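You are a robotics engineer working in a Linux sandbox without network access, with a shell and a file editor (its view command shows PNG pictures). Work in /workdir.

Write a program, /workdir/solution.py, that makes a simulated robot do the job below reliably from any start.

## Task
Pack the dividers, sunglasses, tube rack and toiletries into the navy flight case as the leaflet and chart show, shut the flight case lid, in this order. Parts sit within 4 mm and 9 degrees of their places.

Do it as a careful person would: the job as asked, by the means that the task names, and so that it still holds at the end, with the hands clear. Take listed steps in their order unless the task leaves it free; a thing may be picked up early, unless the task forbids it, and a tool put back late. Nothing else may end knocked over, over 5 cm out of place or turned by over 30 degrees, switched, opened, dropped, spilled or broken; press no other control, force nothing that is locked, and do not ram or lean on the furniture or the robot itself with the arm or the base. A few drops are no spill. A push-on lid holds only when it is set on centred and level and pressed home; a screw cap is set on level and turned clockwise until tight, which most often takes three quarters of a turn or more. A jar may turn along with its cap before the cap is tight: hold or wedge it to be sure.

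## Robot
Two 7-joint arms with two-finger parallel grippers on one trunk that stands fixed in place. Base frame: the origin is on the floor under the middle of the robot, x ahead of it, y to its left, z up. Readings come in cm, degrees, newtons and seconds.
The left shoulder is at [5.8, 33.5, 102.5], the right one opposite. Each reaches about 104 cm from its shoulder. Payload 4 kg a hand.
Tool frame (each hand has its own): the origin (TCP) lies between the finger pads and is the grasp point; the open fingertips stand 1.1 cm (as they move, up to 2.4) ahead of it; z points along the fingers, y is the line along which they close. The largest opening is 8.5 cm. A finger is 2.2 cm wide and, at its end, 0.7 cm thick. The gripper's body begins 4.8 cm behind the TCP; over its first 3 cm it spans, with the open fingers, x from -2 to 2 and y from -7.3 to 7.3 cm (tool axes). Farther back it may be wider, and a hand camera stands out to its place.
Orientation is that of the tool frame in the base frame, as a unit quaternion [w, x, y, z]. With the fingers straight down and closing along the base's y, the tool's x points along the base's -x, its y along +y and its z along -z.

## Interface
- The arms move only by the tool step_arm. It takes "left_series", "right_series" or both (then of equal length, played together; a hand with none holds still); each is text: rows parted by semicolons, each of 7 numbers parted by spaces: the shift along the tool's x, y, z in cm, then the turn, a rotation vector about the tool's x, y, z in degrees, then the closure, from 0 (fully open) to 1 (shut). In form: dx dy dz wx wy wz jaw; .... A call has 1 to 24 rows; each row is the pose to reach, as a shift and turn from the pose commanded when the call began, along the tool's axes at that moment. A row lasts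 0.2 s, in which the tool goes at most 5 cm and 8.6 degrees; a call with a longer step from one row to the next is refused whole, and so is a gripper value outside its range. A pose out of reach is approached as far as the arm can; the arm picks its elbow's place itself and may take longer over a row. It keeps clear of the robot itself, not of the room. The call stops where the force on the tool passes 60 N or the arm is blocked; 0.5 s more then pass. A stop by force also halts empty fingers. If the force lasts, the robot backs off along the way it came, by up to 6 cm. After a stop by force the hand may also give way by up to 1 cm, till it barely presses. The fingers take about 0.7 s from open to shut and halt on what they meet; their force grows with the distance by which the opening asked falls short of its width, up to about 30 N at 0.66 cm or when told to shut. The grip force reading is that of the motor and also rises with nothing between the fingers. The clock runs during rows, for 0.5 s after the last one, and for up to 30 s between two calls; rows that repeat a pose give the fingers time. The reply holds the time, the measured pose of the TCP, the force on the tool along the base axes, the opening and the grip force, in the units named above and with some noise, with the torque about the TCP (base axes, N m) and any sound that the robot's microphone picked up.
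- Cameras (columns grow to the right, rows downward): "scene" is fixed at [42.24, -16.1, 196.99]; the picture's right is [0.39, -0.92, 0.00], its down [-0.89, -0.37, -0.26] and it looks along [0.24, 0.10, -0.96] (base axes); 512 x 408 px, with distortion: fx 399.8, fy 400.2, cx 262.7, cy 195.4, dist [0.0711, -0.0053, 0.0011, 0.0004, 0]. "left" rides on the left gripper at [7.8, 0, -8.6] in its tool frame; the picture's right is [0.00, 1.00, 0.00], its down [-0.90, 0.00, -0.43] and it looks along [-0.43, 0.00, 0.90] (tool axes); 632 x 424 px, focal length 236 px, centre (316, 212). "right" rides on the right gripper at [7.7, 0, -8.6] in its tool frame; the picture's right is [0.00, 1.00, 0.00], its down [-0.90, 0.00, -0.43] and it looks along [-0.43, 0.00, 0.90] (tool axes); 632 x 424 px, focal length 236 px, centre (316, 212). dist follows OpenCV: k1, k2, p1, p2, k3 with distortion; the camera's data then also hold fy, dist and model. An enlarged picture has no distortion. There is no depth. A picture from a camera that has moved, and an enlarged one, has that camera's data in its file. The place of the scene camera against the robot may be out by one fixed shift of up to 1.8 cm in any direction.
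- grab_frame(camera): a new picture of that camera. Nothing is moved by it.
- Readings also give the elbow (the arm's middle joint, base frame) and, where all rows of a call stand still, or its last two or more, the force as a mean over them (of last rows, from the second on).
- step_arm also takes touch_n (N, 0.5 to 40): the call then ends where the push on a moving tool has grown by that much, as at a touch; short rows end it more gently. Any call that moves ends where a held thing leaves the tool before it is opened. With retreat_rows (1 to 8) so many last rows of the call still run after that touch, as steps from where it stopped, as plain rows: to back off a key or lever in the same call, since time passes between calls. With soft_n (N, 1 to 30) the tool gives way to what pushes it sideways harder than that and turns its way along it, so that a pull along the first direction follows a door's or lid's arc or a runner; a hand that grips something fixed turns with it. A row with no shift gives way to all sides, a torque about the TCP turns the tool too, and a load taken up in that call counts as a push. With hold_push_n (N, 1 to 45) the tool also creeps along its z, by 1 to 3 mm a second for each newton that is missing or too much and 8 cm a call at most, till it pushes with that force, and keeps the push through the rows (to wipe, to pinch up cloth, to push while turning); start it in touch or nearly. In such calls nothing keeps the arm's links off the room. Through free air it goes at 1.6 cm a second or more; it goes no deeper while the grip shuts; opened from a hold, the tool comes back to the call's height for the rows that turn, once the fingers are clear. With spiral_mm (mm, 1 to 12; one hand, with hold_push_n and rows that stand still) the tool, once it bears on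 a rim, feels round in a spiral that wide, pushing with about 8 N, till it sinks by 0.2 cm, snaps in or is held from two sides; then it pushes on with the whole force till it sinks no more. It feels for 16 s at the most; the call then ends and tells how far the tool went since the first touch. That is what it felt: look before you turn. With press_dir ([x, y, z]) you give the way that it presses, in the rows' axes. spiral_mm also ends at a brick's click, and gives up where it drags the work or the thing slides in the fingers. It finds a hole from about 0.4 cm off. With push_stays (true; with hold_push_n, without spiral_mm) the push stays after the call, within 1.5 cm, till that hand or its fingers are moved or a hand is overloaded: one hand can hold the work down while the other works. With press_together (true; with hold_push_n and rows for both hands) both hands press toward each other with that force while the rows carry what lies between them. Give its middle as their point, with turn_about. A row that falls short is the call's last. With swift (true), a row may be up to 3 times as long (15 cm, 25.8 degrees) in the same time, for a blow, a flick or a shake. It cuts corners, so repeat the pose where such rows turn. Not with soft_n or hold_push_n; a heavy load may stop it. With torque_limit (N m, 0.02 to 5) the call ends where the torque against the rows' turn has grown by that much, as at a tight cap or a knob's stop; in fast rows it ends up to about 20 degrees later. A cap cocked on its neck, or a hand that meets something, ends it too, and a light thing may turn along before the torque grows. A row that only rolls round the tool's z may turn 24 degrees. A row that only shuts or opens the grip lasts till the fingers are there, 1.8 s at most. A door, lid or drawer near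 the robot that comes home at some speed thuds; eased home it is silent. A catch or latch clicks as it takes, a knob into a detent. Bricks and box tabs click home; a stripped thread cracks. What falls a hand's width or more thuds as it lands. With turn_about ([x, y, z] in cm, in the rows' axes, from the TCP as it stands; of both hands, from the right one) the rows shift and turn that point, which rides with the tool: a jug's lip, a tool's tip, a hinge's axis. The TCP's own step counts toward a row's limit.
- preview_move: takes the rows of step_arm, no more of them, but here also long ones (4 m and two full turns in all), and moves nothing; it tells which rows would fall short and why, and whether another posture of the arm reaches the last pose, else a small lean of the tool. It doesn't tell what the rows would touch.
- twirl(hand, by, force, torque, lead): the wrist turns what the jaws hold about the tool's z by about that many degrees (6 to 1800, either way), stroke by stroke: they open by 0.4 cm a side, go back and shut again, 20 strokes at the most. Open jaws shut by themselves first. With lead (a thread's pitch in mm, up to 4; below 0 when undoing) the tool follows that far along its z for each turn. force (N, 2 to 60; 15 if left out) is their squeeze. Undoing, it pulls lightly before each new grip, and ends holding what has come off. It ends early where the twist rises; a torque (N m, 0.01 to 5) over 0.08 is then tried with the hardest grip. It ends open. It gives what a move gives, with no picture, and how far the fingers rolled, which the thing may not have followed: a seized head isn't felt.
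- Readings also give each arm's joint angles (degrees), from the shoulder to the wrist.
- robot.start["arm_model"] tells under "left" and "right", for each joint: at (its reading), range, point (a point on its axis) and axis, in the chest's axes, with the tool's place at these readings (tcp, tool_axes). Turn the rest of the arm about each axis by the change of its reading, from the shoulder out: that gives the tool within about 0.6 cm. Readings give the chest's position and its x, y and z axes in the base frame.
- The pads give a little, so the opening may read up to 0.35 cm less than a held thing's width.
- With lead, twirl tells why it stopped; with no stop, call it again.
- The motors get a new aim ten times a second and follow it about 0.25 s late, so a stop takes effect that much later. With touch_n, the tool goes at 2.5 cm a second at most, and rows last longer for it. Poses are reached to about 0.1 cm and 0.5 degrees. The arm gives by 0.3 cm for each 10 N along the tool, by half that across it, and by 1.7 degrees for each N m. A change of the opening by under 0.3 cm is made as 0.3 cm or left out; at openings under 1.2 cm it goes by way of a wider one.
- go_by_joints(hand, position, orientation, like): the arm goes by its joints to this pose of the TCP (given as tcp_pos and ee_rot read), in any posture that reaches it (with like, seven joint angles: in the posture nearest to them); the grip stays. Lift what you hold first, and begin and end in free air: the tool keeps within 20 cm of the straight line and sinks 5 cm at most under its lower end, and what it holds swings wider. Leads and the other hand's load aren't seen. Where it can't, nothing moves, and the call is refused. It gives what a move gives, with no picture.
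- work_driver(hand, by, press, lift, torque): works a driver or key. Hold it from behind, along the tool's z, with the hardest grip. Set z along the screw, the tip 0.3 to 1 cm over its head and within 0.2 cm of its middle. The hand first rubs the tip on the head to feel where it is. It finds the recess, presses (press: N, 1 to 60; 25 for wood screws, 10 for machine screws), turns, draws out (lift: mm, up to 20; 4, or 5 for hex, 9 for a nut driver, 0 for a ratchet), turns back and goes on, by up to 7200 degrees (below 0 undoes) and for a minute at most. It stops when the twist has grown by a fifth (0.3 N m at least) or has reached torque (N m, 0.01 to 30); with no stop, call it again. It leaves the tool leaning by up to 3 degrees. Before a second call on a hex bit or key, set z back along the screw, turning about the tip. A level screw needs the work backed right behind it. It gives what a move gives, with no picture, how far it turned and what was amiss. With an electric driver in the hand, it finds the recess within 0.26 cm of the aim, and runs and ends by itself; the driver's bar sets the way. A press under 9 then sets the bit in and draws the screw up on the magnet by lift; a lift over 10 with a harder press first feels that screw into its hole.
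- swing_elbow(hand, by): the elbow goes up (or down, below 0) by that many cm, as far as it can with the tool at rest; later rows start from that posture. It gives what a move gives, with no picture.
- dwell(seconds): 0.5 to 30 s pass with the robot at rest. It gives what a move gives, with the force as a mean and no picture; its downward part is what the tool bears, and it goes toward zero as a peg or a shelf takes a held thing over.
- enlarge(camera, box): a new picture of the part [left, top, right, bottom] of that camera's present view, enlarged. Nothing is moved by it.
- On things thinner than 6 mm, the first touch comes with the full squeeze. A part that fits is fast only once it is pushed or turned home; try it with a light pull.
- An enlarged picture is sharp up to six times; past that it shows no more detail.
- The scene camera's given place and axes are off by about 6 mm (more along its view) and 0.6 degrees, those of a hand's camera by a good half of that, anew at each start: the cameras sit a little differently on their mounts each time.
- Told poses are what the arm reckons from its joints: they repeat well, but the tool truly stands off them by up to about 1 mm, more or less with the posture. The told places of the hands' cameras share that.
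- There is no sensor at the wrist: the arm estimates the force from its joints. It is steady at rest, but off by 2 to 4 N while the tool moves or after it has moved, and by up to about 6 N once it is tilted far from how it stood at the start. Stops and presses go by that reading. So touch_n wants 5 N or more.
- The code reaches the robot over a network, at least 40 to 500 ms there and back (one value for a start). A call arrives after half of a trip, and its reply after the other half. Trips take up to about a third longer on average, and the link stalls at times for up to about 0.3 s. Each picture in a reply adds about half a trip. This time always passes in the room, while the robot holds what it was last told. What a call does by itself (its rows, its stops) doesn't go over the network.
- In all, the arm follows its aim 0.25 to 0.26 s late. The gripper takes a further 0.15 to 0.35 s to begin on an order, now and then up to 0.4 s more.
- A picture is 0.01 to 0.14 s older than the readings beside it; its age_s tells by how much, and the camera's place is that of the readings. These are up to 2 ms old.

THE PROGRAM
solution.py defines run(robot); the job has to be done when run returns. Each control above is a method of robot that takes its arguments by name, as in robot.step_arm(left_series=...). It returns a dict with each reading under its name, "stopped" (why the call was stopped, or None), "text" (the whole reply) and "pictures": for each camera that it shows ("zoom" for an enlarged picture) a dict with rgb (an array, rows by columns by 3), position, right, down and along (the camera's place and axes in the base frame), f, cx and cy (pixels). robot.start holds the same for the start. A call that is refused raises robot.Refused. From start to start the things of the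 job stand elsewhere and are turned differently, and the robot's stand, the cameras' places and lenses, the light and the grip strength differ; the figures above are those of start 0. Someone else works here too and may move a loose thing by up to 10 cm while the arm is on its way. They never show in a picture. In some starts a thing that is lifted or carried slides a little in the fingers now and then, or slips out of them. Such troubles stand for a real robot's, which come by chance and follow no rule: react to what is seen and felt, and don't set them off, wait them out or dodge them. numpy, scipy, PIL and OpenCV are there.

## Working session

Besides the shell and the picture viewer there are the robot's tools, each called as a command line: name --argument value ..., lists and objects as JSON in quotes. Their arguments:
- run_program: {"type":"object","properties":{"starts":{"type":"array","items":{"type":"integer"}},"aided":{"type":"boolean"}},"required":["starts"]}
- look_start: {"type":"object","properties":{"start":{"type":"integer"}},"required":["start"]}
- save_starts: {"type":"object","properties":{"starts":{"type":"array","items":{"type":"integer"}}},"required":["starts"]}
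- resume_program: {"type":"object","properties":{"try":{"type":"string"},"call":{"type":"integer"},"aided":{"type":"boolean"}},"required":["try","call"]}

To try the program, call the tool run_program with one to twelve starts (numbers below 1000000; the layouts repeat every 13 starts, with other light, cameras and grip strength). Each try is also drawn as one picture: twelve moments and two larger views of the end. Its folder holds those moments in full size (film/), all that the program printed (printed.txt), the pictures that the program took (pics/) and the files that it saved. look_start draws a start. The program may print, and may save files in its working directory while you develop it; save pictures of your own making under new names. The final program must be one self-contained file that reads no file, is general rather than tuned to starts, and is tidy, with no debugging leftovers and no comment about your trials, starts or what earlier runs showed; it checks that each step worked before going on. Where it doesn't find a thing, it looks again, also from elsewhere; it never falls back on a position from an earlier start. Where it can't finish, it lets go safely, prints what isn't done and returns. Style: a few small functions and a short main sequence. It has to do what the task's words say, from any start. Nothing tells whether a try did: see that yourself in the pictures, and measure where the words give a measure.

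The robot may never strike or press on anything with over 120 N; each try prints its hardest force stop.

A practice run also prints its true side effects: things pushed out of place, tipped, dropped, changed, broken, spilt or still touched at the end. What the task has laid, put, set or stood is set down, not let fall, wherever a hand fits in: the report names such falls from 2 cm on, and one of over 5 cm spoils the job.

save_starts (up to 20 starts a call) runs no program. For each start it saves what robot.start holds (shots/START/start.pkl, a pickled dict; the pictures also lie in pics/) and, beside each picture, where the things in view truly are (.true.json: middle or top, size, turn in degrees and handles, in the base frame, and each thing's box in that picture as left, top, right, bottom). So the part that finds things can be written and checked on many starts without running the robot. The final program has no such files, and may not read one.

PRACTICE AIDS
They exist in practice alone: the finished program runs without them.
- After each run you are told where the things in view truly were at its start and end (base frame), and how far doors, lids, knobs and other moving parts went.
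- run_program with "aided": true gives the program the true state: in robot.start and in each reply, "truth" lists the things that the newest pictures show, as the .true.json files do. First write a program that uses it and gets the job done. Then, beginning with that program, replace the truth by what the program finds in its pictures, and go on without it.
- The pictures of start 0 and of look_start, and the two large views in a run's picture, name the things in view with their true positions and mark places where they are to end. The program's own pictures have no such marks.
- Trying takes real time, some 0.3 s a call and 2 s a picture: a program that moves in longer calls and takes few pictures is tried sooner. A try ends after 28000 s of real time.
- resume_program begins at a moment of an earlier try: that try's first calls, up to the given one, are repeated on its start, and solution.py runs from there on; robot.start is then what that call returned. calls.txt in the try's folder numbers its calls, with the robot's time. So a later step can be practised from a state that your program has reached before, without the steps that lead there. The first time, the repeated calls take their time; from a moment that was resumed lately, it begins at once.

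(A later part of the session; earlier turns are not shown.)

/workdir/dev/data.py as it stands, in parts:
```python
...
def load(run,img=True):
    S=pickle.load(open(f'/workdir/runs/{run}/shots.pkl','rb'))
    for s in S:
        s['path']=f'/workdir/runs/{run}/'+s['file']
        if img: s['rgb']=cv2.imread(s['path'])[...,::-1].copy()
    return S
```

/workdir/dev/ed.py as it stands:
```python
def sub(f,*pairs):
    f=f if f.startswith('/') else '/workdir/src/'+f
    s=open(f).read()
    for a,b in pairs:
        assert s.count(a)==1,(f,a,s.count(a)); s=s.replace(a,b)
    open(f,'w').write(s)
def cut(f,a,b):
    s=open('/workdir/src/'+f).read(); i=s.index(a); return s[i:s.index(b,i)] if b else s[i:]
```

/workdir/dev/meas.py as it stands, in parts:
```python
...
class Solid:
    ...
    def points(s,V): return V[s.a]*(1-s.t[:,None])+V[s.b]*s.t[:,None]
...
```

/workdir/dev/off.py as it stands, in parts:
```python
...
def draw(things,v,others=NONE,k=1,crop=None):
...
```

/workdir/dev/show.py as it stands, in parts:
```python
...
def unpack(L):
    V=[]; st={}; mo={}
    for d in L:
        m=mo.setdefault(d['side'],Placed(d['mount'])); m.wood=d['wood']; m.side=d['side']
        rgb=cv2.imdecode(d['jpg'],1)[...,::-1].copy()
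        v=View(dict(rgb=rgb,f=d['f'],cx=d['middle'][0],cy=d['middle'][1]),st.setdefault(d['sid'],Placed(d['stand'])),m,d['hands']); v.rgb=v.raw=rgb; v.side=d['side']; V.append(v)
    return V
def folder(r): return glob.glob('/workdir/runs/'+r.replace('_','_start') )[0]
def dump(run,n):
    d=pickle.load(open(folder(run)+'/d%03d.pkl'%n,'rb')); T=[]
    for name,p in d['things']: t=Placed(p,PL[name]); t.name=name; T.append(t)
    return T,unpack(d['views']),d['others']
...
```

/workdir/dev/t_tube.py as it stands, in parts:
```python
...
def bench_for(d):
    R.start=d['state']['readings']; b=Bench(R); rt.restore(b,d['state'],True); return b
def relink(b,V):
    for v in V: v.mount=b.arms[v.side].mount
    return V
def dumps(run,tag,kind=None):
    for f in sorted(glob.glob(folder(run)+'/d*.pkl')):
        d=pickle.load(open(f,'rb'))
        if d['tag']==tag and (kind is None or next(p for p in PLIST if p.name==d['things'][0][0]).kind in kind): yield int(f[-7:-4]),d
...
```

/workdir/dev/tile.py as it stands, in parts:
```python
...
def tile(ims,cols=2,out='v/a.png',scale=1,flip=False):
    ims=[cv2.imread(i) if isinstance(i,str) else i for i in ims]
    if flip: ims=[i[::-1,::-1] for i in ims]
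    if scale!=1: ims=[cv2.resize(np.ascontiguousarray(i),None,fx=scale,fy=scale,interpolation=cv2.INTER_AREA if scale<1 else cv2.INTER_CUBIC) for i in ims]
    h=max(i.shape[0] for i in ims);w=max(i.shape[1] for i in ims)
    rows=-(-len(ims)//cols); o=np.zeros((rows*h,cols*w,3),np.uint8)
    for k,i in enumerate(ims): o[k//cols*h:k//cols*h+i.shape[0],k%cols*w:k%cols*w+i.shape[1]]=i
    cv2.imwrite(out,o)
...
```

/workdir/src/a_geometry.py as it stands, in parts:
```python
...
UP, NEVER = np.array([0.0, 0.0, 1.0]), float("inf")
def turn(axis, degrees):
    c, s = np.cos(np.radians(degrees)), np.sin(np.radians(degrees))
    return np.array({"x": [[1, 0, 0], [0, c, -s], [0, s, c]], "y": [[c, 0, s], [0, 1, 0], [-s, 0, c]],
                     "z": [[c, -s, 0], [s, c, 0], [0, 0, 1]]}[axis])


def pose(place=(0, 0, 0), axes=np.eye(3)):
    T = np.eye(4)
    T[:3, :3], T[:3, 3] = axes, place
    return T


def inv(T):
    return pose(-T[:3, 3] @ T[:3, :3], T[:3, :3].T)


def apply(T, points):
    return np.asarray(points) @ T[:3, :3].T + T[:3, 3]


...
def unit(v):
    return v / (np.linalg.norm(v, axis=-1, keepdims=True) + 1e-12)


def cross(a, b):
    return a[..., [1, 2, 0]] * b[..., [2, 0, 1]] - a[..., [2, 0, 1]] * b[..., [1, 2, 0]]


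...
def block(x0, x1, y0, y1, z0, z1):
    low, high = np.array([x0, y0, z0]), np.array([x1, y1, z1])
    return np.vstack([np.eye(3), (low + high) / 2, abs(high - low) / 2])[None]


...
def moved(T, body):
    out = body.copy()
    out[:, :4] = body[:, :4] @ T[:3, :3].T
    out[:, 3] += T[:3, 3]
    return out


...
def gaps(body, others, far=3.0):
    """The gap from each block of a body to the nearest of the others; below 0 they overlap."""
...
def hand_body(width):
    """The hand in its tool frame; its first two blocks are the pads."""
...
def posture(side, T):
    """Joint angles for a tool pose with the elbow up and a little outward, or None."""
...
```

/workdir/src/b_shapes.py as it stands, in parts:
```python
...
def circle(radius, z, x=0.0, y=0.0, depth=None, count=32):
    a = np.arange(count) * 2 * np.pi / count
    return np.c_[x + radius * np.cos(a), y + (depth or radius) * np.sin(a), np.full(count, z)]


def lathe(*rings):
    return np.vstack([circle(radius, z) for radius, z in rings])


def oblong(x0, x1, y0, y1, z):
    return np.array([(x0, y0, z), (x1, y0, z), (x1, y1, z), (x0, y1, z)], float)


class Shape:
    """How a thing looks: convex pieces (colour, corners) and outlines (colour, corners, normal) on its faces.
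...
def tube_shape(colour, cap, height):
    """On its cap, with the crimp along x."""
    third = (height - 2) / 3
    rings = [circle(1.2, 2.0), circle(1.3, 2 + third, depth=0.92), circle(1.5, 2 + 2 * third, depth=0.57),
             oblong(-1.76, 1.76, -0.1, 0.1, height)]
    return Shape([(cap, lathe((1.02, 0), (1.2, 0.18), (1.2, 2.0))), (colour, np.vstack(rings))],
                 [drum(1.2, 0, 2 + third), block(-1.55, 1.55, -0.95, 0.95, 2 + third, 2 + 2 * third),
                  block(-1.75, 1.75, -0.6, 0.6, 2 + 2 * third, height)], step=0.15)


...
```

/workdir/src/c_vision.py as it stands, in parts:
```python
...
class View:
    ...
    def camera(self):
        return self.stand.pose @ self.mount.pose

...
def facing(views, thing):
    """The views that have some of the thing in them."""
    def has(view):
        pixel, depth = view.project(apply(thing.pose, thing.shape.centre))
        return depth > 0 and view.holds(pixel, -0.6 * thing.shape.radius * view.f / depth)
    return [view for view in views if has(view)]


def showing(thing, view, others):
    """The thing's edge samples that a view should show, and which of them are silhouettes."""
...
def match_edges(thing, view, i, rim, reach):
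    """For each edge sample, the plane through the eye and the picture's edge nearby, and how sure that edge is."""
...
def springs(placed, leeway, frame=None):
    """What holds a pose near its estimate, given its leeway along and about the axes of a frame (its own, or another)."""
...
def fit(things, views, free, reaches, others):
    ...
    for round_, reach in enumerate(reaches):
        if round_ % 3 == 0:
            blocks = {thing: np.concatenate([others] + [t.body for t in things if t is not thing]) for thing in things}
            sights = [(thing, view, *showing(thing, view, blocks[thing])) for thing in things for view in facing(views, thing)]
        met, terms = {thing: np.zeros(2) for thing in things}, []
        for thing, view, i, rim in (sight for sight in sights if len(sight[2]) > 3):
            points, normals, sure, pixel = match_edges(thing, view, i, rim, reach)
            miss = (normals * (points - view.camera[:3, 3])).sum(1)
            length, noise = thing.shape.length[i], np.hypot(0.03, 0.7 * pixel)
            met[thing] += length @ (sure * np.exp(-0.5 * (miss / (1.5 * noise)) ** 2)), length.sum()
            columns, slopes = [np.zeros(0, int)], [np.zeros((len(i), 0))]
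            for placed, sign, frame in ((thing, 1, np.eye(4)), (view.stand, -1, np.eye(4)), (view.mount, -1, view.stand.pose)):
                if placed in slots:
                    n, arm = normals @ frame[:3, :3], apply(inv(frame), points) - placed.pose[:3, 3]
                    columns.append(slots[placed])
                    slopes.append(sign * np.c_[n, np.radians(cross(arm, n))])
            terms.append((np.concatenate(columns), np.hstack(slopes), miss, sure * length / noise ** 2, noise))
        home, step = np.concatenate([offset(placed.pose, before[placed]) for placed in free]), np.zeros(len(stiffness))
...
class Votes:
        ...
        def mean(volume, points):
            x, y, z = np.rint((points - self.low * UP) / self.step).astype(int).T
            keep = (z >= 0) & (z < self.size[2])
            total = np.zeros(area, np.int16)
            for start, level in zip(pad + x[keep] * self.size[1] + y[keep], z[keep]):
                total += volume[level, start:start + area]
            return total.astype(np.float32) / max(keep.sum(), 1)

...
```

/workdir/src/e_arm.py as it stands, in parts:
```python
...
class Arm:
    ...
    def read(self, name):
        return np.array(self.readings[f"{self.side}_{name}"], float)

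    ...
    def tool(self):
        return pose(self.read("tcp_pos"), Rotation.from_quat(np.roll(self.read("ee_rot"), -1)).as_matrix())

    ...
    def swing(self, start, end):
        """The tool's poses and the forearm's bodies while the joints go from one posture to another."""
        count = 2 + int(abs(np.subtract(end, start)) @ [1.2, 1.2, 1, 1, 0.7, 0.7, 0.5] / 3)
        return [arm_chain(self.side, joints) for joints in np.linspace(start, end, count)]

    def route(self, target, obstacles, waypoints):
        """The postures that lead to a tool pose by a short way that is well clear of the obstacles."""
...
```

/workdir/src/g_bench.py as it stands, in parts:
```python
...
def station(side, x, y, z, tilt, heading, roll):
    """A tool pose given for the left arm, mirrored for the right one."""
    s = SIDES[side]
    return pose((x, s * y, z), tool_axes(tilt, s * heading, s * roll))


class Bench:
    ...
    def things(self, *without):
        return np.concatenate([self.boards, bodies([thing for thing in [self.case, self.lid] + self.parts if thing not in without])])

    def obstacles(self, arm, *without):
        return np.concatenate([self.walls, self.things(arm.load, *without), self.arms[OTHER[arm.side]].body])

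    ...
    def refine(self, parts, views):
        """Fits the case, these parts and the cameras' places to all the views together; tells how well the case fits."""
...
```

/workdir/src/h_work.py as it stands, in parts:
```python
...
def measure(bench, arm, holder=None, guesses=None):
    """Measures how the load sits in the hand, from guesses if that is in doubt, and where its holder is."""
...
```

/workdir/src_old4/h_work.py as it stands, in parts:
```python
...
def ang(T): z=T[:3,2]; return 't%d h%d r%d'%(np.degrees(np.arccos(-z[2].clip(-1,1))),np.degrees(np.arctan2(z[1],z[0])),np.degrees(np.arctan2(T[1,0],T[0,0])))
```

View /workdir/v/a.png

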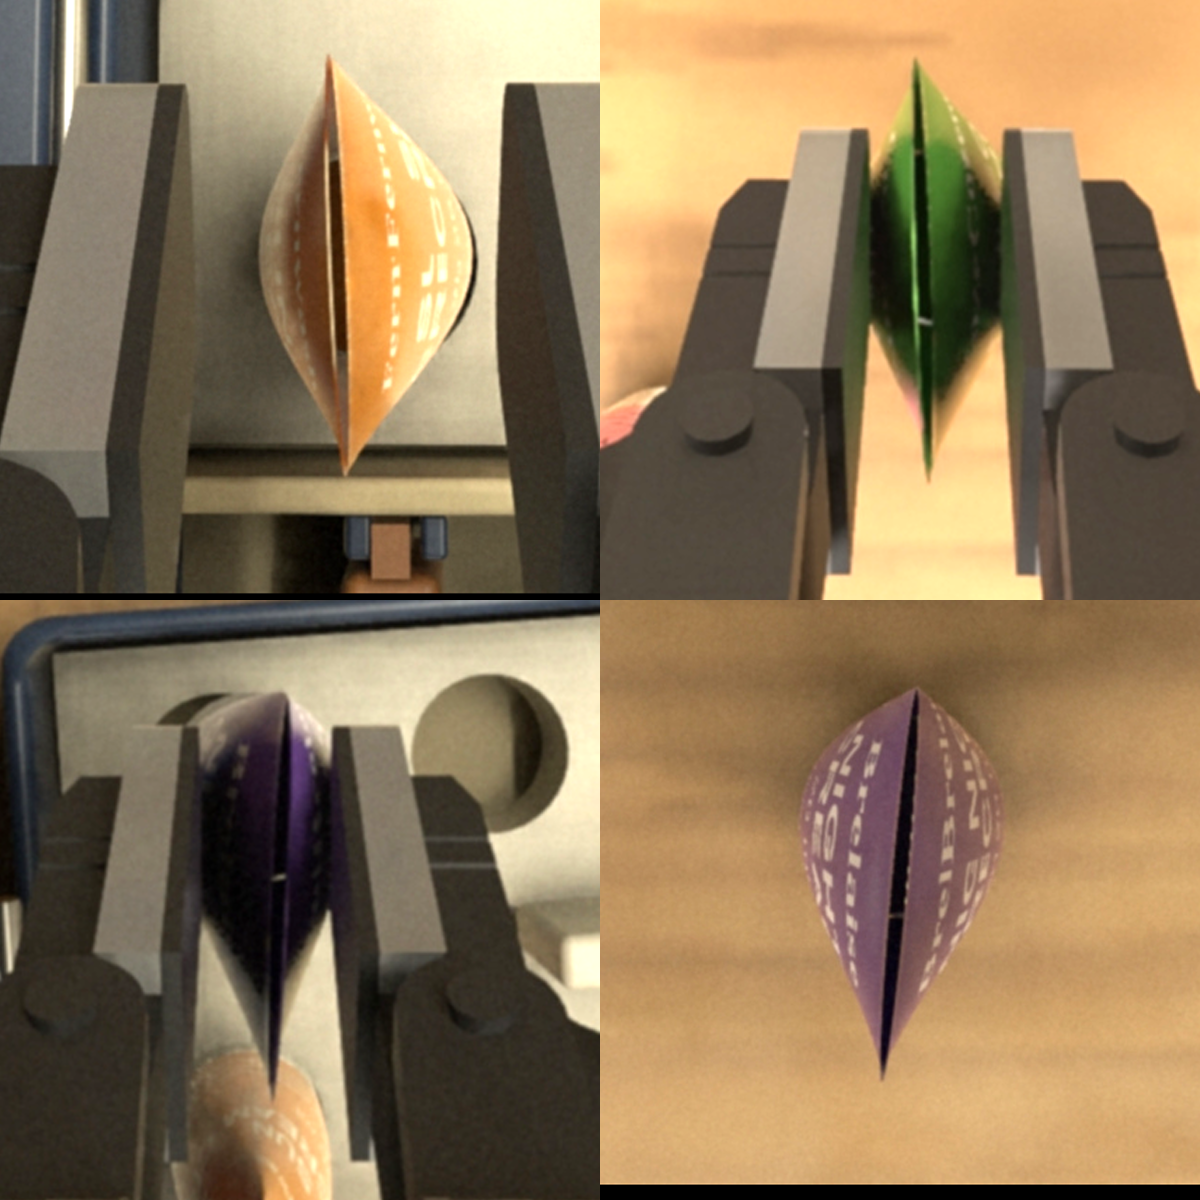

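```bash
cd /workdir/dev; export OMP_NUM_THREADS=1 OPENBLAS_NUM_THREADS=1; python - <<'EOF'
from ed import *
sub('c_vision.py',
("""            length, noise = thing.shape.length[i], np.hypot(0.03, 0.7 * pixel)
""","""            slant = (unit(points - view.camera[:3, 3]) @ thing.pose[:3, :3] * thing.shape.ways[i]).sum(1)
            length, noise = thing.shape.length[i] * (1 - slant ** 2), np.hypot(0.03, 0.7 * pixel)
"""))
sub('b_shapes.py',
("""    rings = [circle(1.2, 2.0), circle(1.3, 2 + third, depth=0.92), circle(1.5, 2 + 2 * third, depth=0.57),
             oblong(-1.76, 1.76, -0.1, 0.1, height)]
""","""    crimp = circle(1.78, height, depth=0.07, count=8)
    rings = [circle(1.2, 2.0), circle(1.3, 2 + third, depth=0.92), circle(1.5, 2 + 2 * third, depth=0.57), crimp]
"""),
("""                  block(-1.75, 1.75, -0.6, 0.6, 2 + 2 * third, height)], step=0.15)""","""                  block(-1.75, 1.75, -0.6, 0.6, 2 + 2 * third, height)], [(colour, crimp, UP)], 0.15)"""))
EOF
time V=-v python t_tube.py 018_26 018_27 | awk 'NR%3==0 || /rms/' | cut -c1-150; tail -n0 /dev/null
```

```text
018_26 51 sun c r 2 old [ 4.   1.1 -0.2  0.   1.4 24.2] new [-2.04  0.6  -0.02 -0.14  1.38 23.9 ] [-2.89 -0.21  7.87]
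018_26 56 night l 2 old [ -0.4  -2.1  -0.1  -0.1   1.6 -35.1] new [  2.04  -0.45  -0.14  -0.     1.65 -35.52] [3.64 0.05 6.94]
018_26 61 night l 2 old [  3.8  -0.5   0.1   0.    1.6 -34.5] new [  2.98  -0.52  -0.51  -0.36   1.35 -34.91] [ 3.21 -0.3   6.68]
018_26 66 night r 2 old [-0.9  3.1 -0.1  0.1  1.5 52.8] new [-2.69  5.45  0.65 -0.21  1.61 49.04] [-4.24 -0.83  5.85]
018_26 72 foot  r 2 old [-7.3 -4.7 -0.1 -0.2  1.5 35.2] new [ 0.09 -1.41  0.31 -0.2   1.45 33.03] [-3.56 -0.02  7.4 ]
018_26 75 foot  r 2 old [ 5.2  0.6 -0.2  0.2  1.6 29.7] new [ 0.38  0.26  0.16 -0.06  1.45 28.95] [-3.28 -0.09  7.67]
018_26 78 foot  r 2 old [-7.2 -2.6 -0.  -0.2  1.4 28.3] new [-5.4  -1.2   0.14 -0.2   1.39 28.09] [-3.2  -0.05  7.65]
018_26 84 foot  r 2 old [-5.7  0.   0.   0.1  1.5 -6.9] new [-6.57 -2.23 -0.12  0.09  1.25 -1.99] [0.12 0.36 8.34]
018_26 89 face  r 2 old [15.2  2.6 -0.2  0.2  1.6 43.6] new [11.95  2.46  0.08 -0.07  1.58 43.77] [-4.41 -0.34  6.27]
018_27 60 sun c l 2 old [-0.2 -1.5 -0.2 -0.1  1.6 32.1] new [-0.11 -1.27  0.32  0.23  1.49 32.83] [-3.53  0.39  7.45]
018_27 65 sun c l 2 old [ 0.1 -3.1  0.  -0.2  1.5 34.6] new [ 1.58 -2.86  0.44  0.09  1.47 34.86] [-3.61  0.45  7.29]
018_27 70 sun c l 2 old [ 0.5 -3.1  0.1 -0.1  1.5 33.9] new [ 1.11 -2.96  0.5   0.09  1.47 34.35] [-3.5   0.45  7.32]
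018_27 75 night r 2 old [-10.4   0.3   0.1   0.    1.5 -55.3] new [ -0.55  -1.19   0.06  -0.1    1.5  -54.88] [5.38 0.04 5.24]
018_27 80 night l 2 old [ 4.9  4.1  0.2  0.3  1.6 25.1] new [-1.89  3.12  0.17  0.18  1.59 25.  ] [-2.57 -0.17  7.47]
018_27 85 night l 2 old [ 4.2  2.5  0.   0.2  1.5 25.1] new [-1.02  1.76  0.04  0.17  1.49 25.21] [-2.73 -0.03  7.37]
018_27 90 night l 2 old [ 4.8  2.7  0.1  0.2  1.4 25.2] new [-0.61  1.41  0.15  0.14  1.35 25.32] [-2.63 -0.02  7.23]
018_27 95 night l 2 old [ 6.1  3.6  0.1  0.2  1.5 25.6] new [-0.75  2.4   0.12  0.15  1.44 25.49] [-2.68 -0.13  7.3 ]
018_27 100 night l 2 old [10.3  4.2 -0.   0.3  1.7 25.9] new [ 5.81  2.49  0.11  0.33  1.61 25.27] [-2.66  0.05  7.48]
018_27 107 night l 2 old [ 3.4  3.   0.1  0.2  1.5 25.2] new [-0.91  2.24  0.08  0.15  1.43 25.23] [-2.68 -0.11  7.3 ]
018_27 112 night l 2 old [ 2.2  1.5  0.   0.1  1.4 25.1] new [-1.96  1.44 -0.02  0.11  1.41 24.59] [-2.72 -0.05  7.31]
018_27 115 night l 2 old [ 6.1  2.6  0.1  0.3  1.4 24.9] new [ 8.14  2.71  0.22  0.45  1.38 25.04] [-2.53  0.15  7.27]
018_27 120 night l 2 old [ 8.5  1.  -0.   0.1  1.4 25.4] new [ 2.39  1.32 -0.08  0.1   1.44 25.39] [-2.87 -0.05  7.31]
018_27 125 night l 2 old [ 9.4  3.7 -0.1  0.3  1.7 26. ] new [ 6.44  2.52  0.07  0.4   1.53 24.96] [-2.67  0.11  7.42]
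018_27 130 night l 2 old [ 0.3  1.9 -0.   0.2  1.5 16. ] new [-2.34  1.25 -0.    0.15  1.56 16.39] [-1.84  0.01  7.79]
018_27 135 night l 2 old [ 1.5  2.3 -0.1  0.1  1.5 25.1] new [-2.16  2.89 -0.19  0.12  1.47 23.21] [-2.75 -0.21  7.44]
018_27 138 night l 2 old [ -2.8   9.3  -0.    0.8   1.4 -28.1] new [11.36 -1.68 -0.45  0.04  2.3  55.29] [-5.79  0.23  6.  ]
018_27 144 night l 2 old [ 1.4  0.8 -0.1  0.2  1.6 24.2] new [ 1.77  0.11 -0.09  0.11  1.59 24.28] [-2.76  0.1   7.51]
018_27 147 night l 2 old [11.6  3.6 -0.   0.4  1.6 24.7] new [11.3   1.6  -0.02  0.36  1.61 23.79] [-2.64  0.18  7.56]
018_27 150 night l 2 old [ 3.7  0.8 -0.2  0.2  1.6 22.9] new [ 0.94 -0.16 -0.1   0.11  1.66 24.2 ] [-2.77  0.13  7.59]
018_27 156 night l 2 old [ 1.7  1.5  0.1  0.2  1.4 24.4] new [-2.92  1.16  0.08  0.17  1.45 24.8 ] [-2.65  0.04  7.35]
018_27 159 night l 2 old [11.6  5.1 -0.2  0.2  1.8 26.7] new [ 7.31  3.45  0.07  0.39  1.54 24.94] [-2.67 -0.01  7.42]
018_27 165 night l 2 old [-0.7  2.   0.1  0.   1.3 24.7] new [-4.2   2.66 -0.07  0.1   1.19 23.59] [-2.66 -0.2   7.14]
018_27 170 night l 2 old [-3.4  1.9 -0.   0.1  1.7 35.2] new [-2.15  1.15  0.17  0.2   1.65 34.93] [-3.55  0.07  6.97]
018_27 175 foot  r 2 old [-7.  -3.3  0.1 -0.1  1.5 27.7] new [-5.34 -3.33  0.06 -0.02  1.65 29.58] [-3.44  0.39  7.82]
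018_27 178 foot  r 2 old [ 7.8  2.   0.2  0.2  1.5 26. ] new [ 5.24  2.37  0.33  0.09  1.5  26.39] [-2.83 -0.21  7.85]
018_27 184 sun c l 2 old [-3.4 -4.1  0.2  0.2  1.3 25. ] new [ 0.53 -4.28 -0.04  0.08  1.38 24.64] [-2.99  0.61  7.81]
018_27 187 sun c l 2 old [ 2.4 -1.9  0.3  0.   1.3 20. ] new [-0.47 -2.9   0.33  0.04  1.24 20.6 ] [-2.17  0.39  7.88]
018_27 192 foot  r 2 old [ 0.1 -1.1 -0.  -0.1  1.5 27. ] new [-3.36  1.11 -0.22  0.02  1.44 22.91] [-2.99 -0.12  7.98]
018_27 195 foot  r 2 old [-7.3  0.9  0.1 -0.1  1.6 24.3] new [ 1.17  3.41  0.02  0.17  1.5  22.96] [-2.74 -0.25  8.03]
018_27 198 foot  r 2 old [ 5.1  3.1  1.  -0.5  1.2 22.6] new [ 1.68  3.44 -0.04  0.2   1.65 23.03] [-2.82 -0.23  8.17]
018_27 201 foot  r 2 old [ 2.5  2.6  0.9 -0.5  1.2 22.5] new [ 0.95  2.71 -0.03  0.18  1.76 24.27] [-2.95 -0.16  8.22]
018_27 204 foot  r 2 old [11.6  4.2  0.2  0.1  1.6 24. ] new [ 2.22  4.37  0.01  0.13  1.56 22.38] [-2.69 -0.41  8.1 ]
018_27 210 foot  r 2 old [-5.2 -0.4  0.  -0.   1.7 16.5] new [ 5.96  2.98  0.12  0.27  1.71 17.61] [-2.03 -0.1   8.46]
018_27 215 face  r 2 old [ 5.1  1.8 -0.1  0.1  1.6  7.6] new [ 2.24  1.22 -0.03  0.09  1.6   8.34] [-0.97 -0.05  8.03]
131 old rms twist,lean,y [5.95 2.78 0.21] new [4.58 2.41 0.18]
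real	0m31.555s
user	0m31.108s
sys	0m0.426s
```

```bash
cd /workdir/dev; export OMP_NUM_THREADS=1 OPENBLAS_NUM_THREADS=1; cat > t_tube2.py <<'EOF'
from t_tube import *
import h_work; h_work.note=lambda *a:0
ims=[]
for a in sys.argv[1:]:
    if '_' in a: run=a; continue
    d=pickle.load(open(folder(run)+'/d%03d.pkl'%int(a),'rb'))
    b=bench_for(d); V=relink(b,unpack(d['views'])); arm=next(a for a in b.arms.values() if a.load); part=arm.load; b.look=lambda p:V
    H=arm.hold; top=part.shape.corners[:,2].max()-1.6; P=apply(H,[0,0,top])
    ax=turn('y',-np.degrees(np.arctan2(H[0,2],-H[2,2])))@np.diag([1,-1,-1.]); arm.hold=pose(P*[1,0,1]-ax[:,2]*top,ax)
    holder=b.holder(part) if len(d['things'])>1 else None
    measure(b,arm,holder,[arm.hold])
    for v in V:
        im=draw([part]+[holder]*bool(holder),v,b.things(part,holder),crop=470); cv2.putText(im,'%s #%s'%(run,a),(4,16),0,.55,(255,255,255),2); ims.append(im)
tile(ims,4,'/workdir/v/a.png',1)
EOF
python t_tube2.py 018_27 115 147 70 210 018_26 89 66
```

```text
(no output)
```

View /workdir/v/a.png

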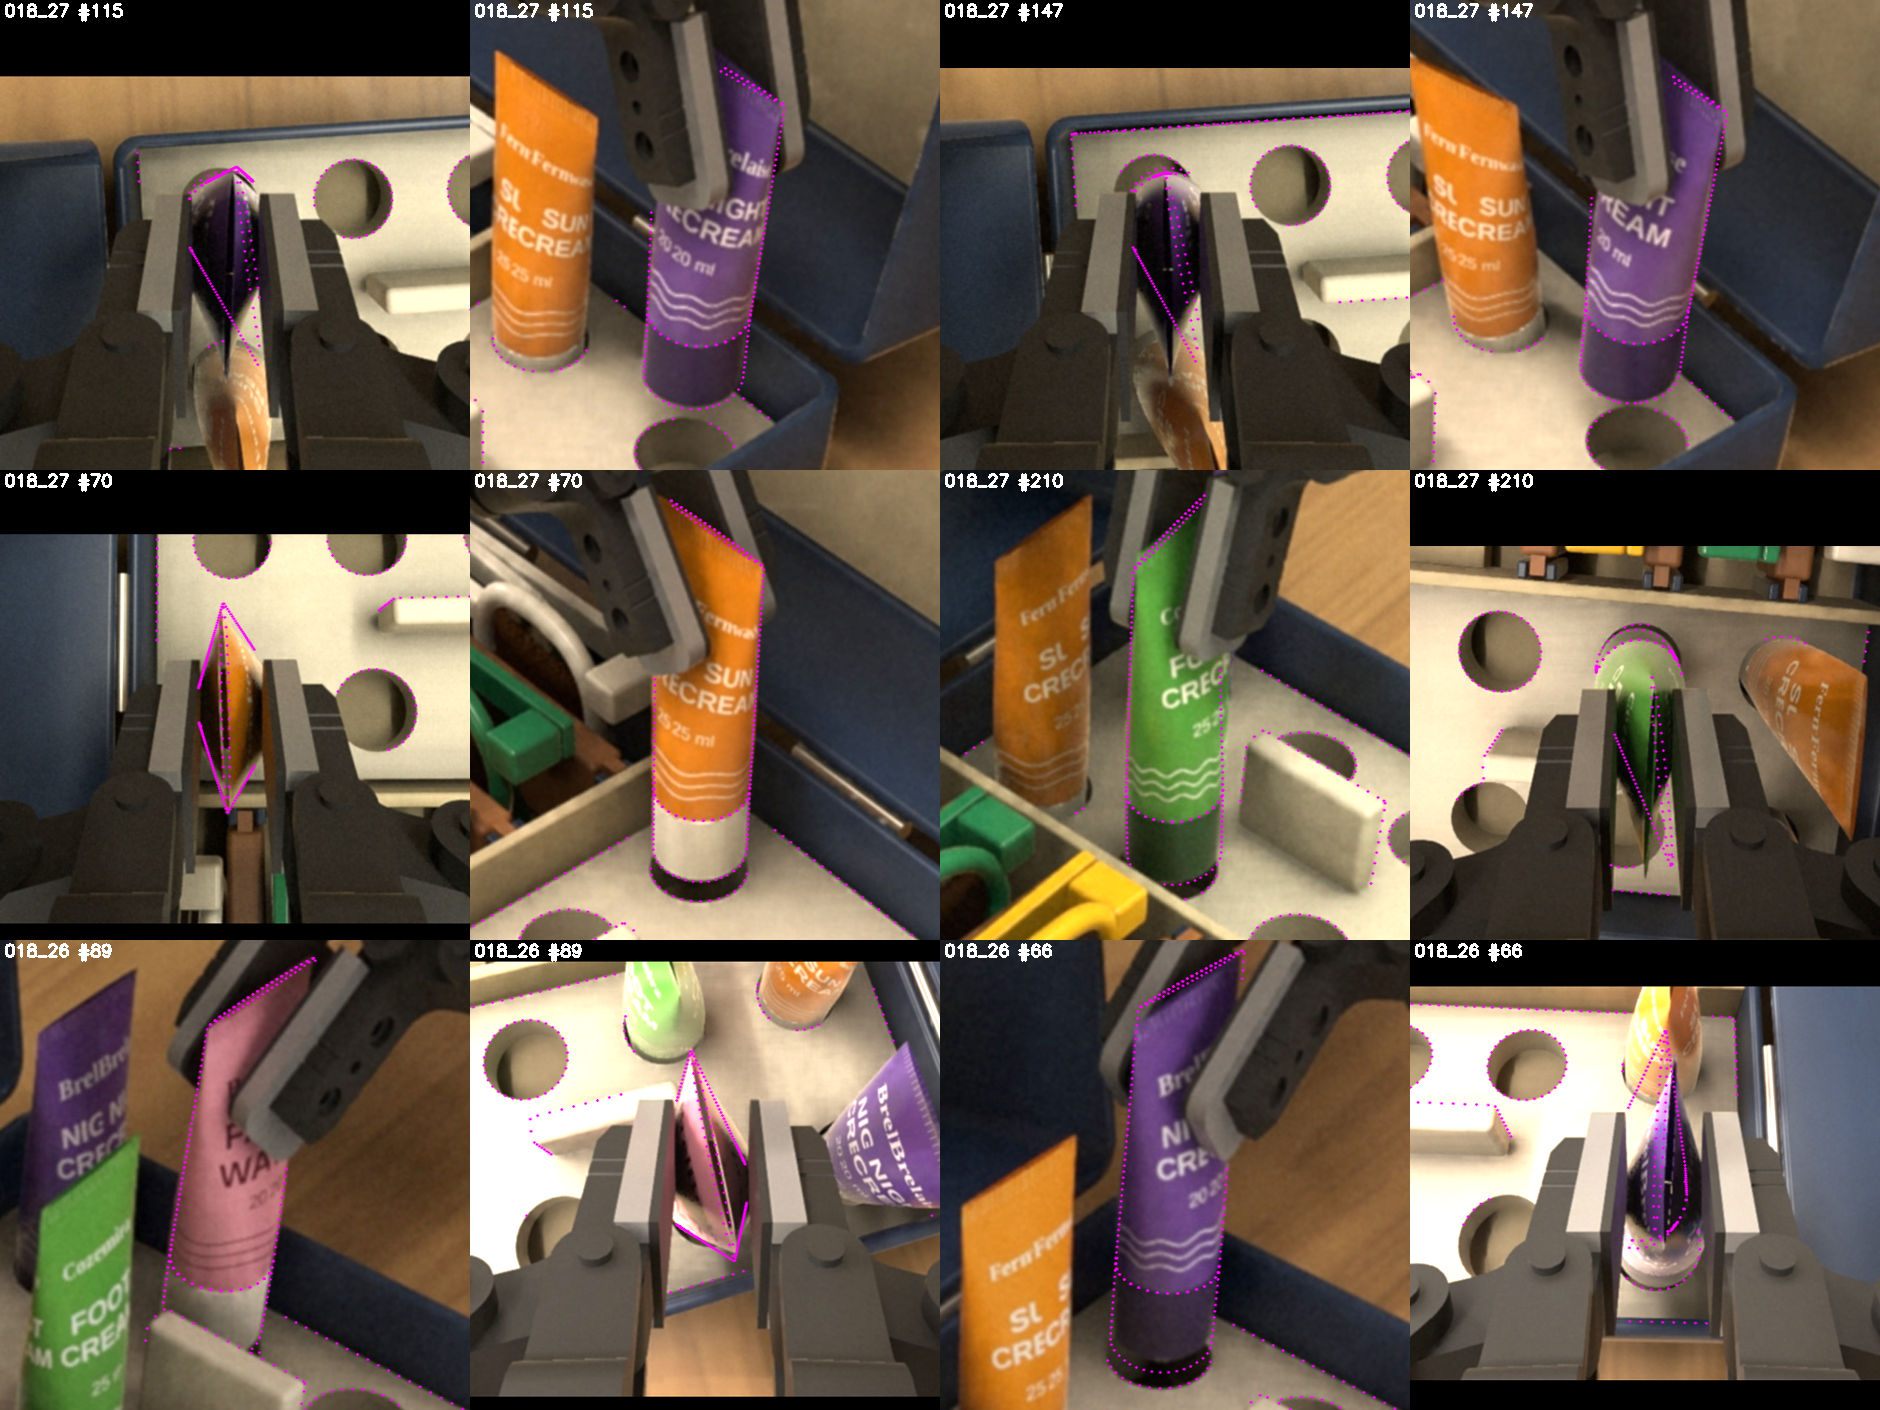

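```bash
cd /workdir/dev; export OMP_NUM_THREADS=1 OPENBLAS_NUM_THREADS=1; cat > t_prof.py <<'EOF'
from t_tube import *
import h_work
data=[]
for run,ns in (('018_26',None),('018_27',None)):
    for n,d in dumps(run,'survey'):
        nxt=pickle.load(open(folder(run)+'/d%03d.pkl'%(n+2),'rb')) if os.path.exists(folder(run)+'/d%03d.pkl'%(n+2)) else None
        if nxt is None or nxt['state']['case'] is None: continue
        b=bench_for(nxt); V=relink(b,unpack(d['views']))
        tubes=[p for p in b.parts if p.kind=='tube' and p.pose is not None and p not in b.packed]
        if not tubes or len(data)>5: continue
        h_work.note=lambda*a:0
        b.refine([p for p in b.to_pack if p.pose is not None],V)
        data.append((b,V,tubes))
rows=[]
for b,V,tubes in data:
    for p in tubes:
        q=fit([p],V,springs(p,LOOSE),FINE,b.things(p))[p]
        H=p.shape.corners[:,2].max()
        for v in facing(V,p):
            i,rim=showing(p,v,b.things(p))
            if len(i)<10: continue
            pts,nor,sure,pix=match_edges(p,v,i,rim,0.15)
            out=unit(p.shape.n1[i]+p.shape.n2[i]); ow=out@p.pose[:3,:3].T
            miss=-(nor*(pts-v.camera[:3,3])).sum(1)*np.sign((nor*ow).sum(1))
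            loc=p.shape.points[i]; nl=(nor*np.sign((nor*ow).sum(1))[:,None])@p.pose[:3,:3]
            for k in np.flatnonzero(rim&(sure>0.4)&(pix<0.12)): rows.append((loc[k,2],H,*nl[k],miss[k]))
r=np.array(rows); print(len(r))
f=np.where(r[:,0]<2,r[:,0]/2-1,(r[:,0]-2)/(r[:,1]-2)); a=np.degrees(np.arctan2(abs(r[:,3]),abs(r[:,2]))); side=abs(r[:,4])<0.4
for lo in np.r_[-1,-.5,np.arange(0,1,.125)]:
    m=side&(f>=lo)&(f<lo+(.5 if lo<0 else .125)); print('%5.2f'%lo,*['%6.2f(%4d)'%(np.median(r[m&(a>=x)&(a<x+18),5]),(m&(a>=x)&(a<x+18)).sum()) for x in range(0,90,18)])
for H in (8.1,8.7):
    m=(r[:,4]>0.4)&(f>0.98)&(abs(r[:,1]-H)<.1); print('top',H,np.median(r[m,5]),m.sum())
m=(r[:,4]<-0.4)&(f<-0.8); print('bottom',np.median(r[m,5]),m.sum())
EOF
time python t_prof.py 2>&1 | grep -v "^refine"
```

```text
19992
-1.00  -0.02( 414)  -0.02( 326)  -0.03( 413)  -0.05( 319)  -0.06( 527)
-0.50  -0.02( 149)  -0.03( 211)  -0.04( 182)  -0.03( 234)  -0.03( 355)
 0.00  -0.01( 533)  -0.01( 403)  -0.02( 648)  -0.02( 503)  -0.01( 781)
 0.12  -0.03( 310)  -0.02( 275)   0.00( 320)   0.02( 298)   0.03( 320)
 0.25   0.00( 295)   0.00( 261)   0.00( 308)   0.02( 330)   0.06( 353)
 0.38   0.02( 245)   0.01( 204)  -0.00( 262)   0.00( 293)   0.07( 302)
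 0.50   0.00( 241)   0.00( 236)  -0.01( 338)  -0.02( 316)   0.04( 345)
 0.62   0.01( 268)   0.00( 224)  -0.03( 310)  -0.07( 292)  -0.06( 384)
 0.75  -0.01( 238)  -0.01( 203)  -0.03( 273)  -0.07( 258)  -0.07( 370)
 0.88  -0.04( 219)  -0.02( 187)  -0.03( 249)  -0.06( 148)  -0.03( 254)
top 8.1 -0.0005641171400583289 777
top 8.7 -0.004758832576115424 577
bottom -0.01723499918539595 1122
real	0m15.955s
user	0m15.693s
sys	0m0.251s
```

```bash
cd /workdir/dev; export OMP_NUM_THREADS=1 OPENBLAS_NUM_THREADS=1; python - <<'EOF'
from ed import *
sub('b_shapes.py',
("""    third = (height - 2) / 3
    crimp = circle(1.78, height, depth=0.07, count=8)
    rings = [circle(1.2, 2.0), circle(1.3, 2 + third, depth=0.92), circle(1.5, 2 + 2 * third, depth=0.57), crimp]
    return Shape([(cap, lathe((1.02, 0), (1.2, 0.18), (1.2, 2.0))), (colour, np.vstack(rings))],""",
"""    third, crimp = (height - 2) / 3, circle(1.76, height, depth=0.07, count=8)
    rings = [circle(1.18, 2.0), circle(1.3, 2 + 0.6 * third, depth=1.1), circle(1.44, 2 + 1.25 * third, depth=0.89), crimp]
    return Shape([(cap, lathe((1.02, 0), (1.18, 0.18), (1.18, 2.0))), (colour, np.vstack(rings))],"""))
EOF
python t_prof.py 2>&1 | grep -v "^refine"
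cat > t_tube3.py <<'EOF'
from t_tube import *
import h_work; h_work.note=lambda *a:0
out=[]
for run in sys.argv[1:]:
    for n,d in dumps(run,'measure',['tube']):
        b=bench_for(d); V=relink(b,unpack(d['views'])); arm=next(a for a in b.arms.values() if a.load); part=arm.load
        if arm.width>2 or n%2: continue
        top=part.shape.corners[:,2].max()-1.6
        def desc(H):
            x=H[:3,0]*np.sign(H[:3,0]@np.cross([0,1,0],H[:3,2]))
            return np.r_[np.degrees(np.arcsin(x[1])),np.degrees(np.arcsin(H[1,2])),apply(H,[0,0,top]),np.degrees(np.arctan2(H[0,2],-H[2,2]))]
        D=desc(arm.hold); ax=turn('y',-D[5])@np.diag([1,-1,-1.]); H=pose(D[2:5]*[0,0,1]-ax[:,2]*top,ax); res=[]
        for reaches in ((0.2,0.15,0.15,0.1,0.1,0.06),COARSE):
            part.pose=arm.tool@H; free=springs(part,[0.15,0.1,0.15,1.5,1.5,1.5],arm.tool); st=[v.stand.pose for v in V]
            for v in V:
                if v.mount is not arm.mount: free|=springs(v.stand,[0.08]*6)
            q=fit([part],V,free,reaches,b.things(part))[part][0]; res.append(np.r_[q,desc(inv(arm.tool)@part.pose)])
            for v,p in zip(V,st): v.stand.pose=p
        out.append(res)
        if n%4==0: print(run,n,part.name[:5],*np.array(res))
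o=np.array(out); print(len(o),o[:,:,0].mean(0),np.sqrt((o[:,:,1:5]**2).mean(0)))
EOF
time python t_tube3.py 018_26 018_27 | cut -c1-150
```

```text
19951
-1.00  -0.01( 415)  -0.01( 323)  -0.02( 415)  -0.03( 332)  -0.04( 514)
-0.50  -0.01( 154)  -0.01( 216)  -0.01( 185)  -0.01( 248)  -0.01( 341)
 0.00   0.00( 535)   0.00( 399)  -0.00( 633)  -0.01( 426)  -0.01( 726)
 0.12  -0.02( 312)  -0.01( 273)   0.01( 331)  -0.00( 307)  -0.02( 388)
 0.25   0.00( 269)   0.02( 254)   0.01( 314)   0.01( 316)   0.01( 289)
 0.38   0.02( 263)   0.02( 213)   0.01( 272)   0.00( 308)   0.06( 367)
 0.50   0.01( 235)   0.01( 220)  -0.00( 338)  -0.03( 337)   0.00( 330)
 0.62   0.01( 266)   0.01( 225)  -0.02( 313)  -0.06( 277)  -0.05( 327)
 0.75   0.01( 217)   0.00( 191)  -0.02( 276)  -0.07( 276)  -0.08( 348)
 0.88  -0.02( 238)  -0.00( 207)  -0.02( 256)  -0.04( 167)  -0.04( 236)
top 8.1 0.0017931350086684006 793
top 8.7 -0.002139878429094466 586
bottom -0.014629582559239296 1164
018_26 56 night [  0.64   0.12  -0.16  -0.1    0.03   1.6  -35.6 ] [  0.65   0.13  -0.14  -0.11   0.03   1.6  -35.58]
018_26 60 night [  0.51   0.59   0.59   0.     0.04   1.52 -34.38] [  0.51   0.72   0.72  -0.     0.05   1.51 -34.54]
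018_26 64 night [ 0.52 -1.93  2.14  0.14  0.06  1.5  54.48] [ 0.47 -1.45  2.14  0.16  0.02  1.5  54.58]
018_26 72 foot  [ 0.47  0.97 -1.48  0.05 -0.07  1.52 34.54] [ 0.46  0.06 -1.51  0.08 -0.11  1.5  34.14]
018_26 76 foot  [ 0.5   0.37  0.46  0.07 -0.05  1.48 29.06] [ 0.49 -1.01  0.06  0.13 -0.16  1.46 28.99]
018_26 84 foot  [ 0.38 -1.33 -1.3  -0.01 -0.04  1.57 -7.23] [ 0.34 -1.01 -1.62 -0.36 -0.01  1.33 -4.71]
018_26 88 face  [ 0.43  0.8  -0.27  0.01 -0.1   1.63 44.81] [ 0.43  1.37 -0.06  0.03 -0.14  1.6  44.34]
018_27 60 sun c [ 0.5  -0.06 -1.44  0.07  0.11  1.54 32.42] [ 0.48  0.   -1.51  0.07  0.14  1.53 32.45]
018_27 64 sun c [ 0.51  0.6  -2.91  0.18  0.05  1.55 34.55] [ 0.5   0.89 -3.04  0.18  0.07  1.55 34.48]
018_27 68 sun c [ 0.39 -0.04  0.62  0.03 -0.    1.5  35.12] [ 0.53  1.12 -2.8   0.27  0.06  1.43 34.16]
018_27 80 night [ 0.55 -1.09  2.57  0.14  0.14  1.64 24.99] [ 0.55 -1.4   2.7   0.14  0.16  1.63 25.1 ]
018_27 84 night [ 0.53 -0.76  1.68  0.03  0.13  1.52 25.62] [ 0.52 -0.92  1.77  0.01  0.14  1.5  25.64]
018_27 88 night [ 0.54 -0.65  1.19  0.05  0.11  1.53 25.07] [ 0.54 -0.65  1.22  0.06  0.12  1.53 25.1 ]
018_27 96 night [ 0.56 -0.97  1.59  0.11  0.15  1.51 25.21] [ 0.56 -1.01  1.61  0.11  0.15  1.51 25.22]
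018_27 100 night [ 0.4  -0.72  0.08  0.07  0.17  1.6  24.94] [ 0.41  0.09  0.37  0.06  0.25  1.57 25.48]
018_27 108 night [ 0.54 -0.88  2.33  0.02  0.1   1.44 24.7 ] [ 0.54 -0.83  2.41  0.02  0.11  1.44 24.64]
018_27 112 night [ 0.53 -0.88  0.9  -0.01  0.11  1.5  25.02] [ 0.52 -1.19  1.   -0.01  0.11  1.5  24.92]
018_27 116 night [ 0.35 -0.84  0.17  0.05  0.15  1.44 24.57] [ 0.32 -0.63  0.15 -0.11  0.17  1.41 26.31]
018_27 120 night [ 0.54  0.07  0.3  -0.02  0.06  1.53 26.  ] [ 0.53  0.55  0.44 -0.02  0.07  1.52 25.89]
018_27 124 night [ 0.57 -1.07  1.2  -0.    0.13  1.55 24.83] [ 0.54 -1.26  1.28 -0.01  0.13  1.55 24.84]
018_27 132 night [ 0.54 -0.73  0.87 -0.02  0.11  1.53 15.7 ] [ 0.53 -1.08  0.99 -0.02  0.12  1.54 15.78]
018_27 136 night [ 0.4  -1.09  0.67  0.04  0.17  1.5  24.45] [ 0.38 -0.82  2.32 -0.13  0.19  1.51 26.03]
018_27 144 night [ 0.48  0.33 -0.25 -0.02  0.09  1.58 24.44] [ 0.47  0.5  -0.41 -0.05  0.11  1.55 24.45]
018_27 148 night [ 0.54  0.14 -0.41 -0.01  0.09  1.63 24.65] [ 0.53  0.21 -0.42 -0.02  0.09  1.62 24.63]
018_27 156 night [ 0.54 -0.94  0.82  0.09  0.13  1.61 25.65] [ 0.54 -1.86  1.12  0.07  0.16  1.59 25.38]
018_27 160 night [ 0.51 -0.8   0.53  0.06  0.13  1.69 26.08] [ 0.55 -1.72  0.8   0.04  0.15  1.67 25.77]
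018_27 164 night [ 0.49 -0.65  1.    0.06  0.11  1.5  24.89] [ 0.51 -1.54  1.34  0.06  0.14  1.49 24.87]
018_27 176 foot  [ 0.47  0.19 -1.29 -0.09  0.11  1.6  29.35] [ 0.45  0.53 -1.22 -0.13  0.11  1.59 29.49]
018_27 180 foot  [ 0.4  -0.1   0.95  0.11  0.02  1.47 25.59] [ 0.4   0.24 -0.09 -0.14  0.07  1.51 28.42]
018_27 184 sun c [ 0.52  0.38 -3.69 -0.    0.06  1.45 24.88] [ 0.51  0.28 -3.9  -0.01  0.07  1.43 24.82]
018_27 188 sun c [ 0.44  0.41 -2.96  0.02  0.04  1.28 20.25] [ 0.45  0.15 -3.4   0.17  0.07  1.27 19.62]
018_27 192 foot  [ 0.45 -0.73  0.37 -0.02  0.05  1.54 25.08] [ 0.44 -1.28  0.38 -0.01  0.06  1.53 24.93]
018_27 196 foot  [ 0.42 -0.26  2.2   0.08  0.1   1.61 23.98] [ 0.41 -0.03  3.32  0.14  0.09  1.56 23.19]
018_27 200 foot  [ 0.41 -0.57  2.36  0.04  0.08  1.56 23.44] [ 0.41 -0.19  2.9   0.03  0.12  1.53 23.2 ]
018_27 204 foot  [ 0.39 -0.21  1.79  0.04  0.08  1.66 23.94] [ 0.39  0.    2.54  0.04  0.11  1.63 23.74]
018_27 208 foot  [ 0.46 -0.82  1.04  0.04  0.08  1.63 16.26] [ 0.43 -1.02  0.86  0.07  0.06  1.63 16.49]
68 [0.47 0.47] [[0.74 1.38 0.07 0.09]
 [0.93 1.78 0.11 0.12]]
real	0m27.510s
user	0m27.094s
sys	0m0.412s
```

```bash
cd /workdir; awk '{for(i=1;i<=NF;i++) if($i ~ /^17[0-4][0-9]\.[0-9]/){print; break}}' runs/018_start27/calls.txt | cut -c1-260 | head -40; grep -n "route" runs/018_start27/log.txt | head -20
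```

```text
921 1701.2 s go_by_joints
922 1704.4 s go_by_joints
923 1704.8 s enlarge
924 1705.4 s enlarge
925 1707.2 s step_arm
926 1707.6 s enlarge
927 1708.2 s enlarge
928 1709.5 s step_arm
929 1712.5 s step_arm
930 1719.1 s step_arm
931 1721.7 s step_arm
932 1722.1 s enlarge
933 1722.7 s enlarge
934 1727.0 s go_by_joints
935 1730.5 s go_by_joints
936 1734.0 s go_by_joints
937 1738.1 s go_by_joints
938 1738.5 s enlarge
939 1739.0 s enlarge
940 1740.8 s go_by_joints
941 1742.6 s go_by_joints
942 1746.8 s step_arm
943 1747.9 s step_arm
```

```bash
cd /workdir/dev; export OMP_NUM_THREADS=1 OPENBLAS_NUM_THREADS=1; cat > t_route.py <<'EOF'
from t_tube import *
d=pickle.load(open(folder('018_27')+'/d138.pkl','rb')); e=pickle.load(open(folder('018_27')+'/d139.pkl','rb'))
b=bench_for(d); arm=b.arms['left']; arm.hold=inv(arm.tool)@arm.load.pose
b2=bench_for(e); print(arm.read('joint angles'),b2.arms['left'].read('joint angles'),posture('left',b2.arms['left'].tool))
O=b.obstacles(arm); R_=arm.route(b2.arms['left'].tool,O,[station('left',55,y,104,25,0,0) for y in (30,5)]); print(R_)
for a,c in zip(R_,R_[1:]):
    for T,f in arm.swing(a,c)[::4]:
        body=moved(T,np.concatenate([hand_body(arm.width),arm.cargo])); g=gaps(body,O); print(T[:3,3].round(1),ang(T),g.min().round(2),g.argmin(),gaps(body,b.lid.body).min().round(2))
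EOF
python t_route.py
```

```text
[ 11.7  81.5  -9.7   1.4 -17.2  96.5  78.1] [   1.9   59.3  -26.8   56.9   -2.1   49.8 -102.3] [   0.96   58.97  -29.12   57.6     0.43   49.88 -103.87]
[[  11.7    81.5    -9.7     1.4   -17.2    96.5    78.1 ]
 [   6.55   27.93  -49.17   85.88   44.83   63.96  -65.77]
 [   0.96   58.97  -29.12   57.6     0.43   49.88 -103.87]]
[74.3  4.5 84.9] t26 h-102 r-92 1.29 13 1.29
[74.3  4.8 85.6] t25 h-102 r-86 1.41 19 1.54
[74.1  5.1 86.2] t24 h-101 r-80 1.55 11 1.55
[73.9  5.4 86.8] t24 h-101 r-75 1.69 11 1.69
[73.6  5.6 87.5] t23 h-101 r-70 2.05 11 2.05
[73.2  5.8 88.1] t22 h-101 r-66 2.22 1 2.53
[72.7  5.9 88.8] t20 h-101 r-61 2.67 1 2.7
[72.2  6.  89.4] t19 h-101 r-57 2.74 8 2.74
[71.6  6.1 90.1] t18 h-101 r-53 2.86 8 2.86
[71.   6.2 90.8] t17 h-100 r-49 3.0 0 3.0
[70.3  6.2 91.4] t16 h-99 r-46 3.0 0 3.0
[69.6  6.3 92.1] t14 h-97 r-42 3.0 0 3.0
[68.9  6.3 92.8] t13 h-95 r-39 3.0 0 3.0
[68.1  6.3 93.5] t12 h-92 r-36 3.0 0 3.0
[67.4  6.3 94.2] t11 h-88 r-33 3.0 0 3.0
[66.6  6.3 95. ] t10 h-81 r-29 3.0 0 3.0
[65.7  6.2 95.7] t9 h-73 r-27 3.0 0 3.0
[64.9  6.2 96.4] t8 h-63 r-24 3.0 0 3.0
[64.   6.1 97.1] t8 h-50 r-21 3.0 0 3.0
[63.2  6.1 97.9] t8 h-38 r-18 3.0 0 3.0
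[62.3  6.  98.6] t9 h-27 r-16 3.0 0 3.0
[61.4  5.9 99.3] t10 h-18 r-13 3.0 0 3.0
[ 60.5   5.8 100.1] t12 h-12 r-11 3.0 0 3.0
[ 59.6   5.7 100.8] t14 h-7 r-9 3.0 0 3.0
[ 58.6   5.6 101.5] t16 h-4 r-7 3.0 0 3.0
[ 57.7   5.4 102.2] t18 h-2 r-5 3.0 0 3.0
[ 56.7   5.3 102.9] t20 h-1 r-3 3.0 0 3.0
[ 55.8   5.1 103.5] t23 h0 r-1 3.0 0 3.0
[ 55.   5. 104.] t24 h0 r0 3.0 0 3.0
[ 56.    4.7 102.4] t21 h-5 r7 3.0 0 3.0
[ 57.    4.3 100.9] t19 h-11 r14 3.0 0 3.0
[58.1  4.  99.4] t17 h-20 r21 3.0 0 3.0
[59.3  3.7 98. ] t16 h-31 r28 3.0 0 3.0
[60.6  3.5 96.6] t16 h-41 r35 3.0 0 3.0
[62.   3.3 95.2] t16 h-51 r41 3.0 0 3.0
[63.5  3.2 93.9] t18 h-58 r47 3.0 0 3.0
[65.   3.2 92.5] t19 h-64 r54 3.0 0 3.0
[66.7  3.3 91.2] t21 h-67 r60 3.0 0 3.0
[68.4  3.5 89.9] t23 h-69 r67 3.0 0 3.0
[70.2  3.8 88.5] t25 h-70 r74 3.0 0 3.0
[72.   4.3 87.1] t27 h-70 r82 1.81 17 3.0
```

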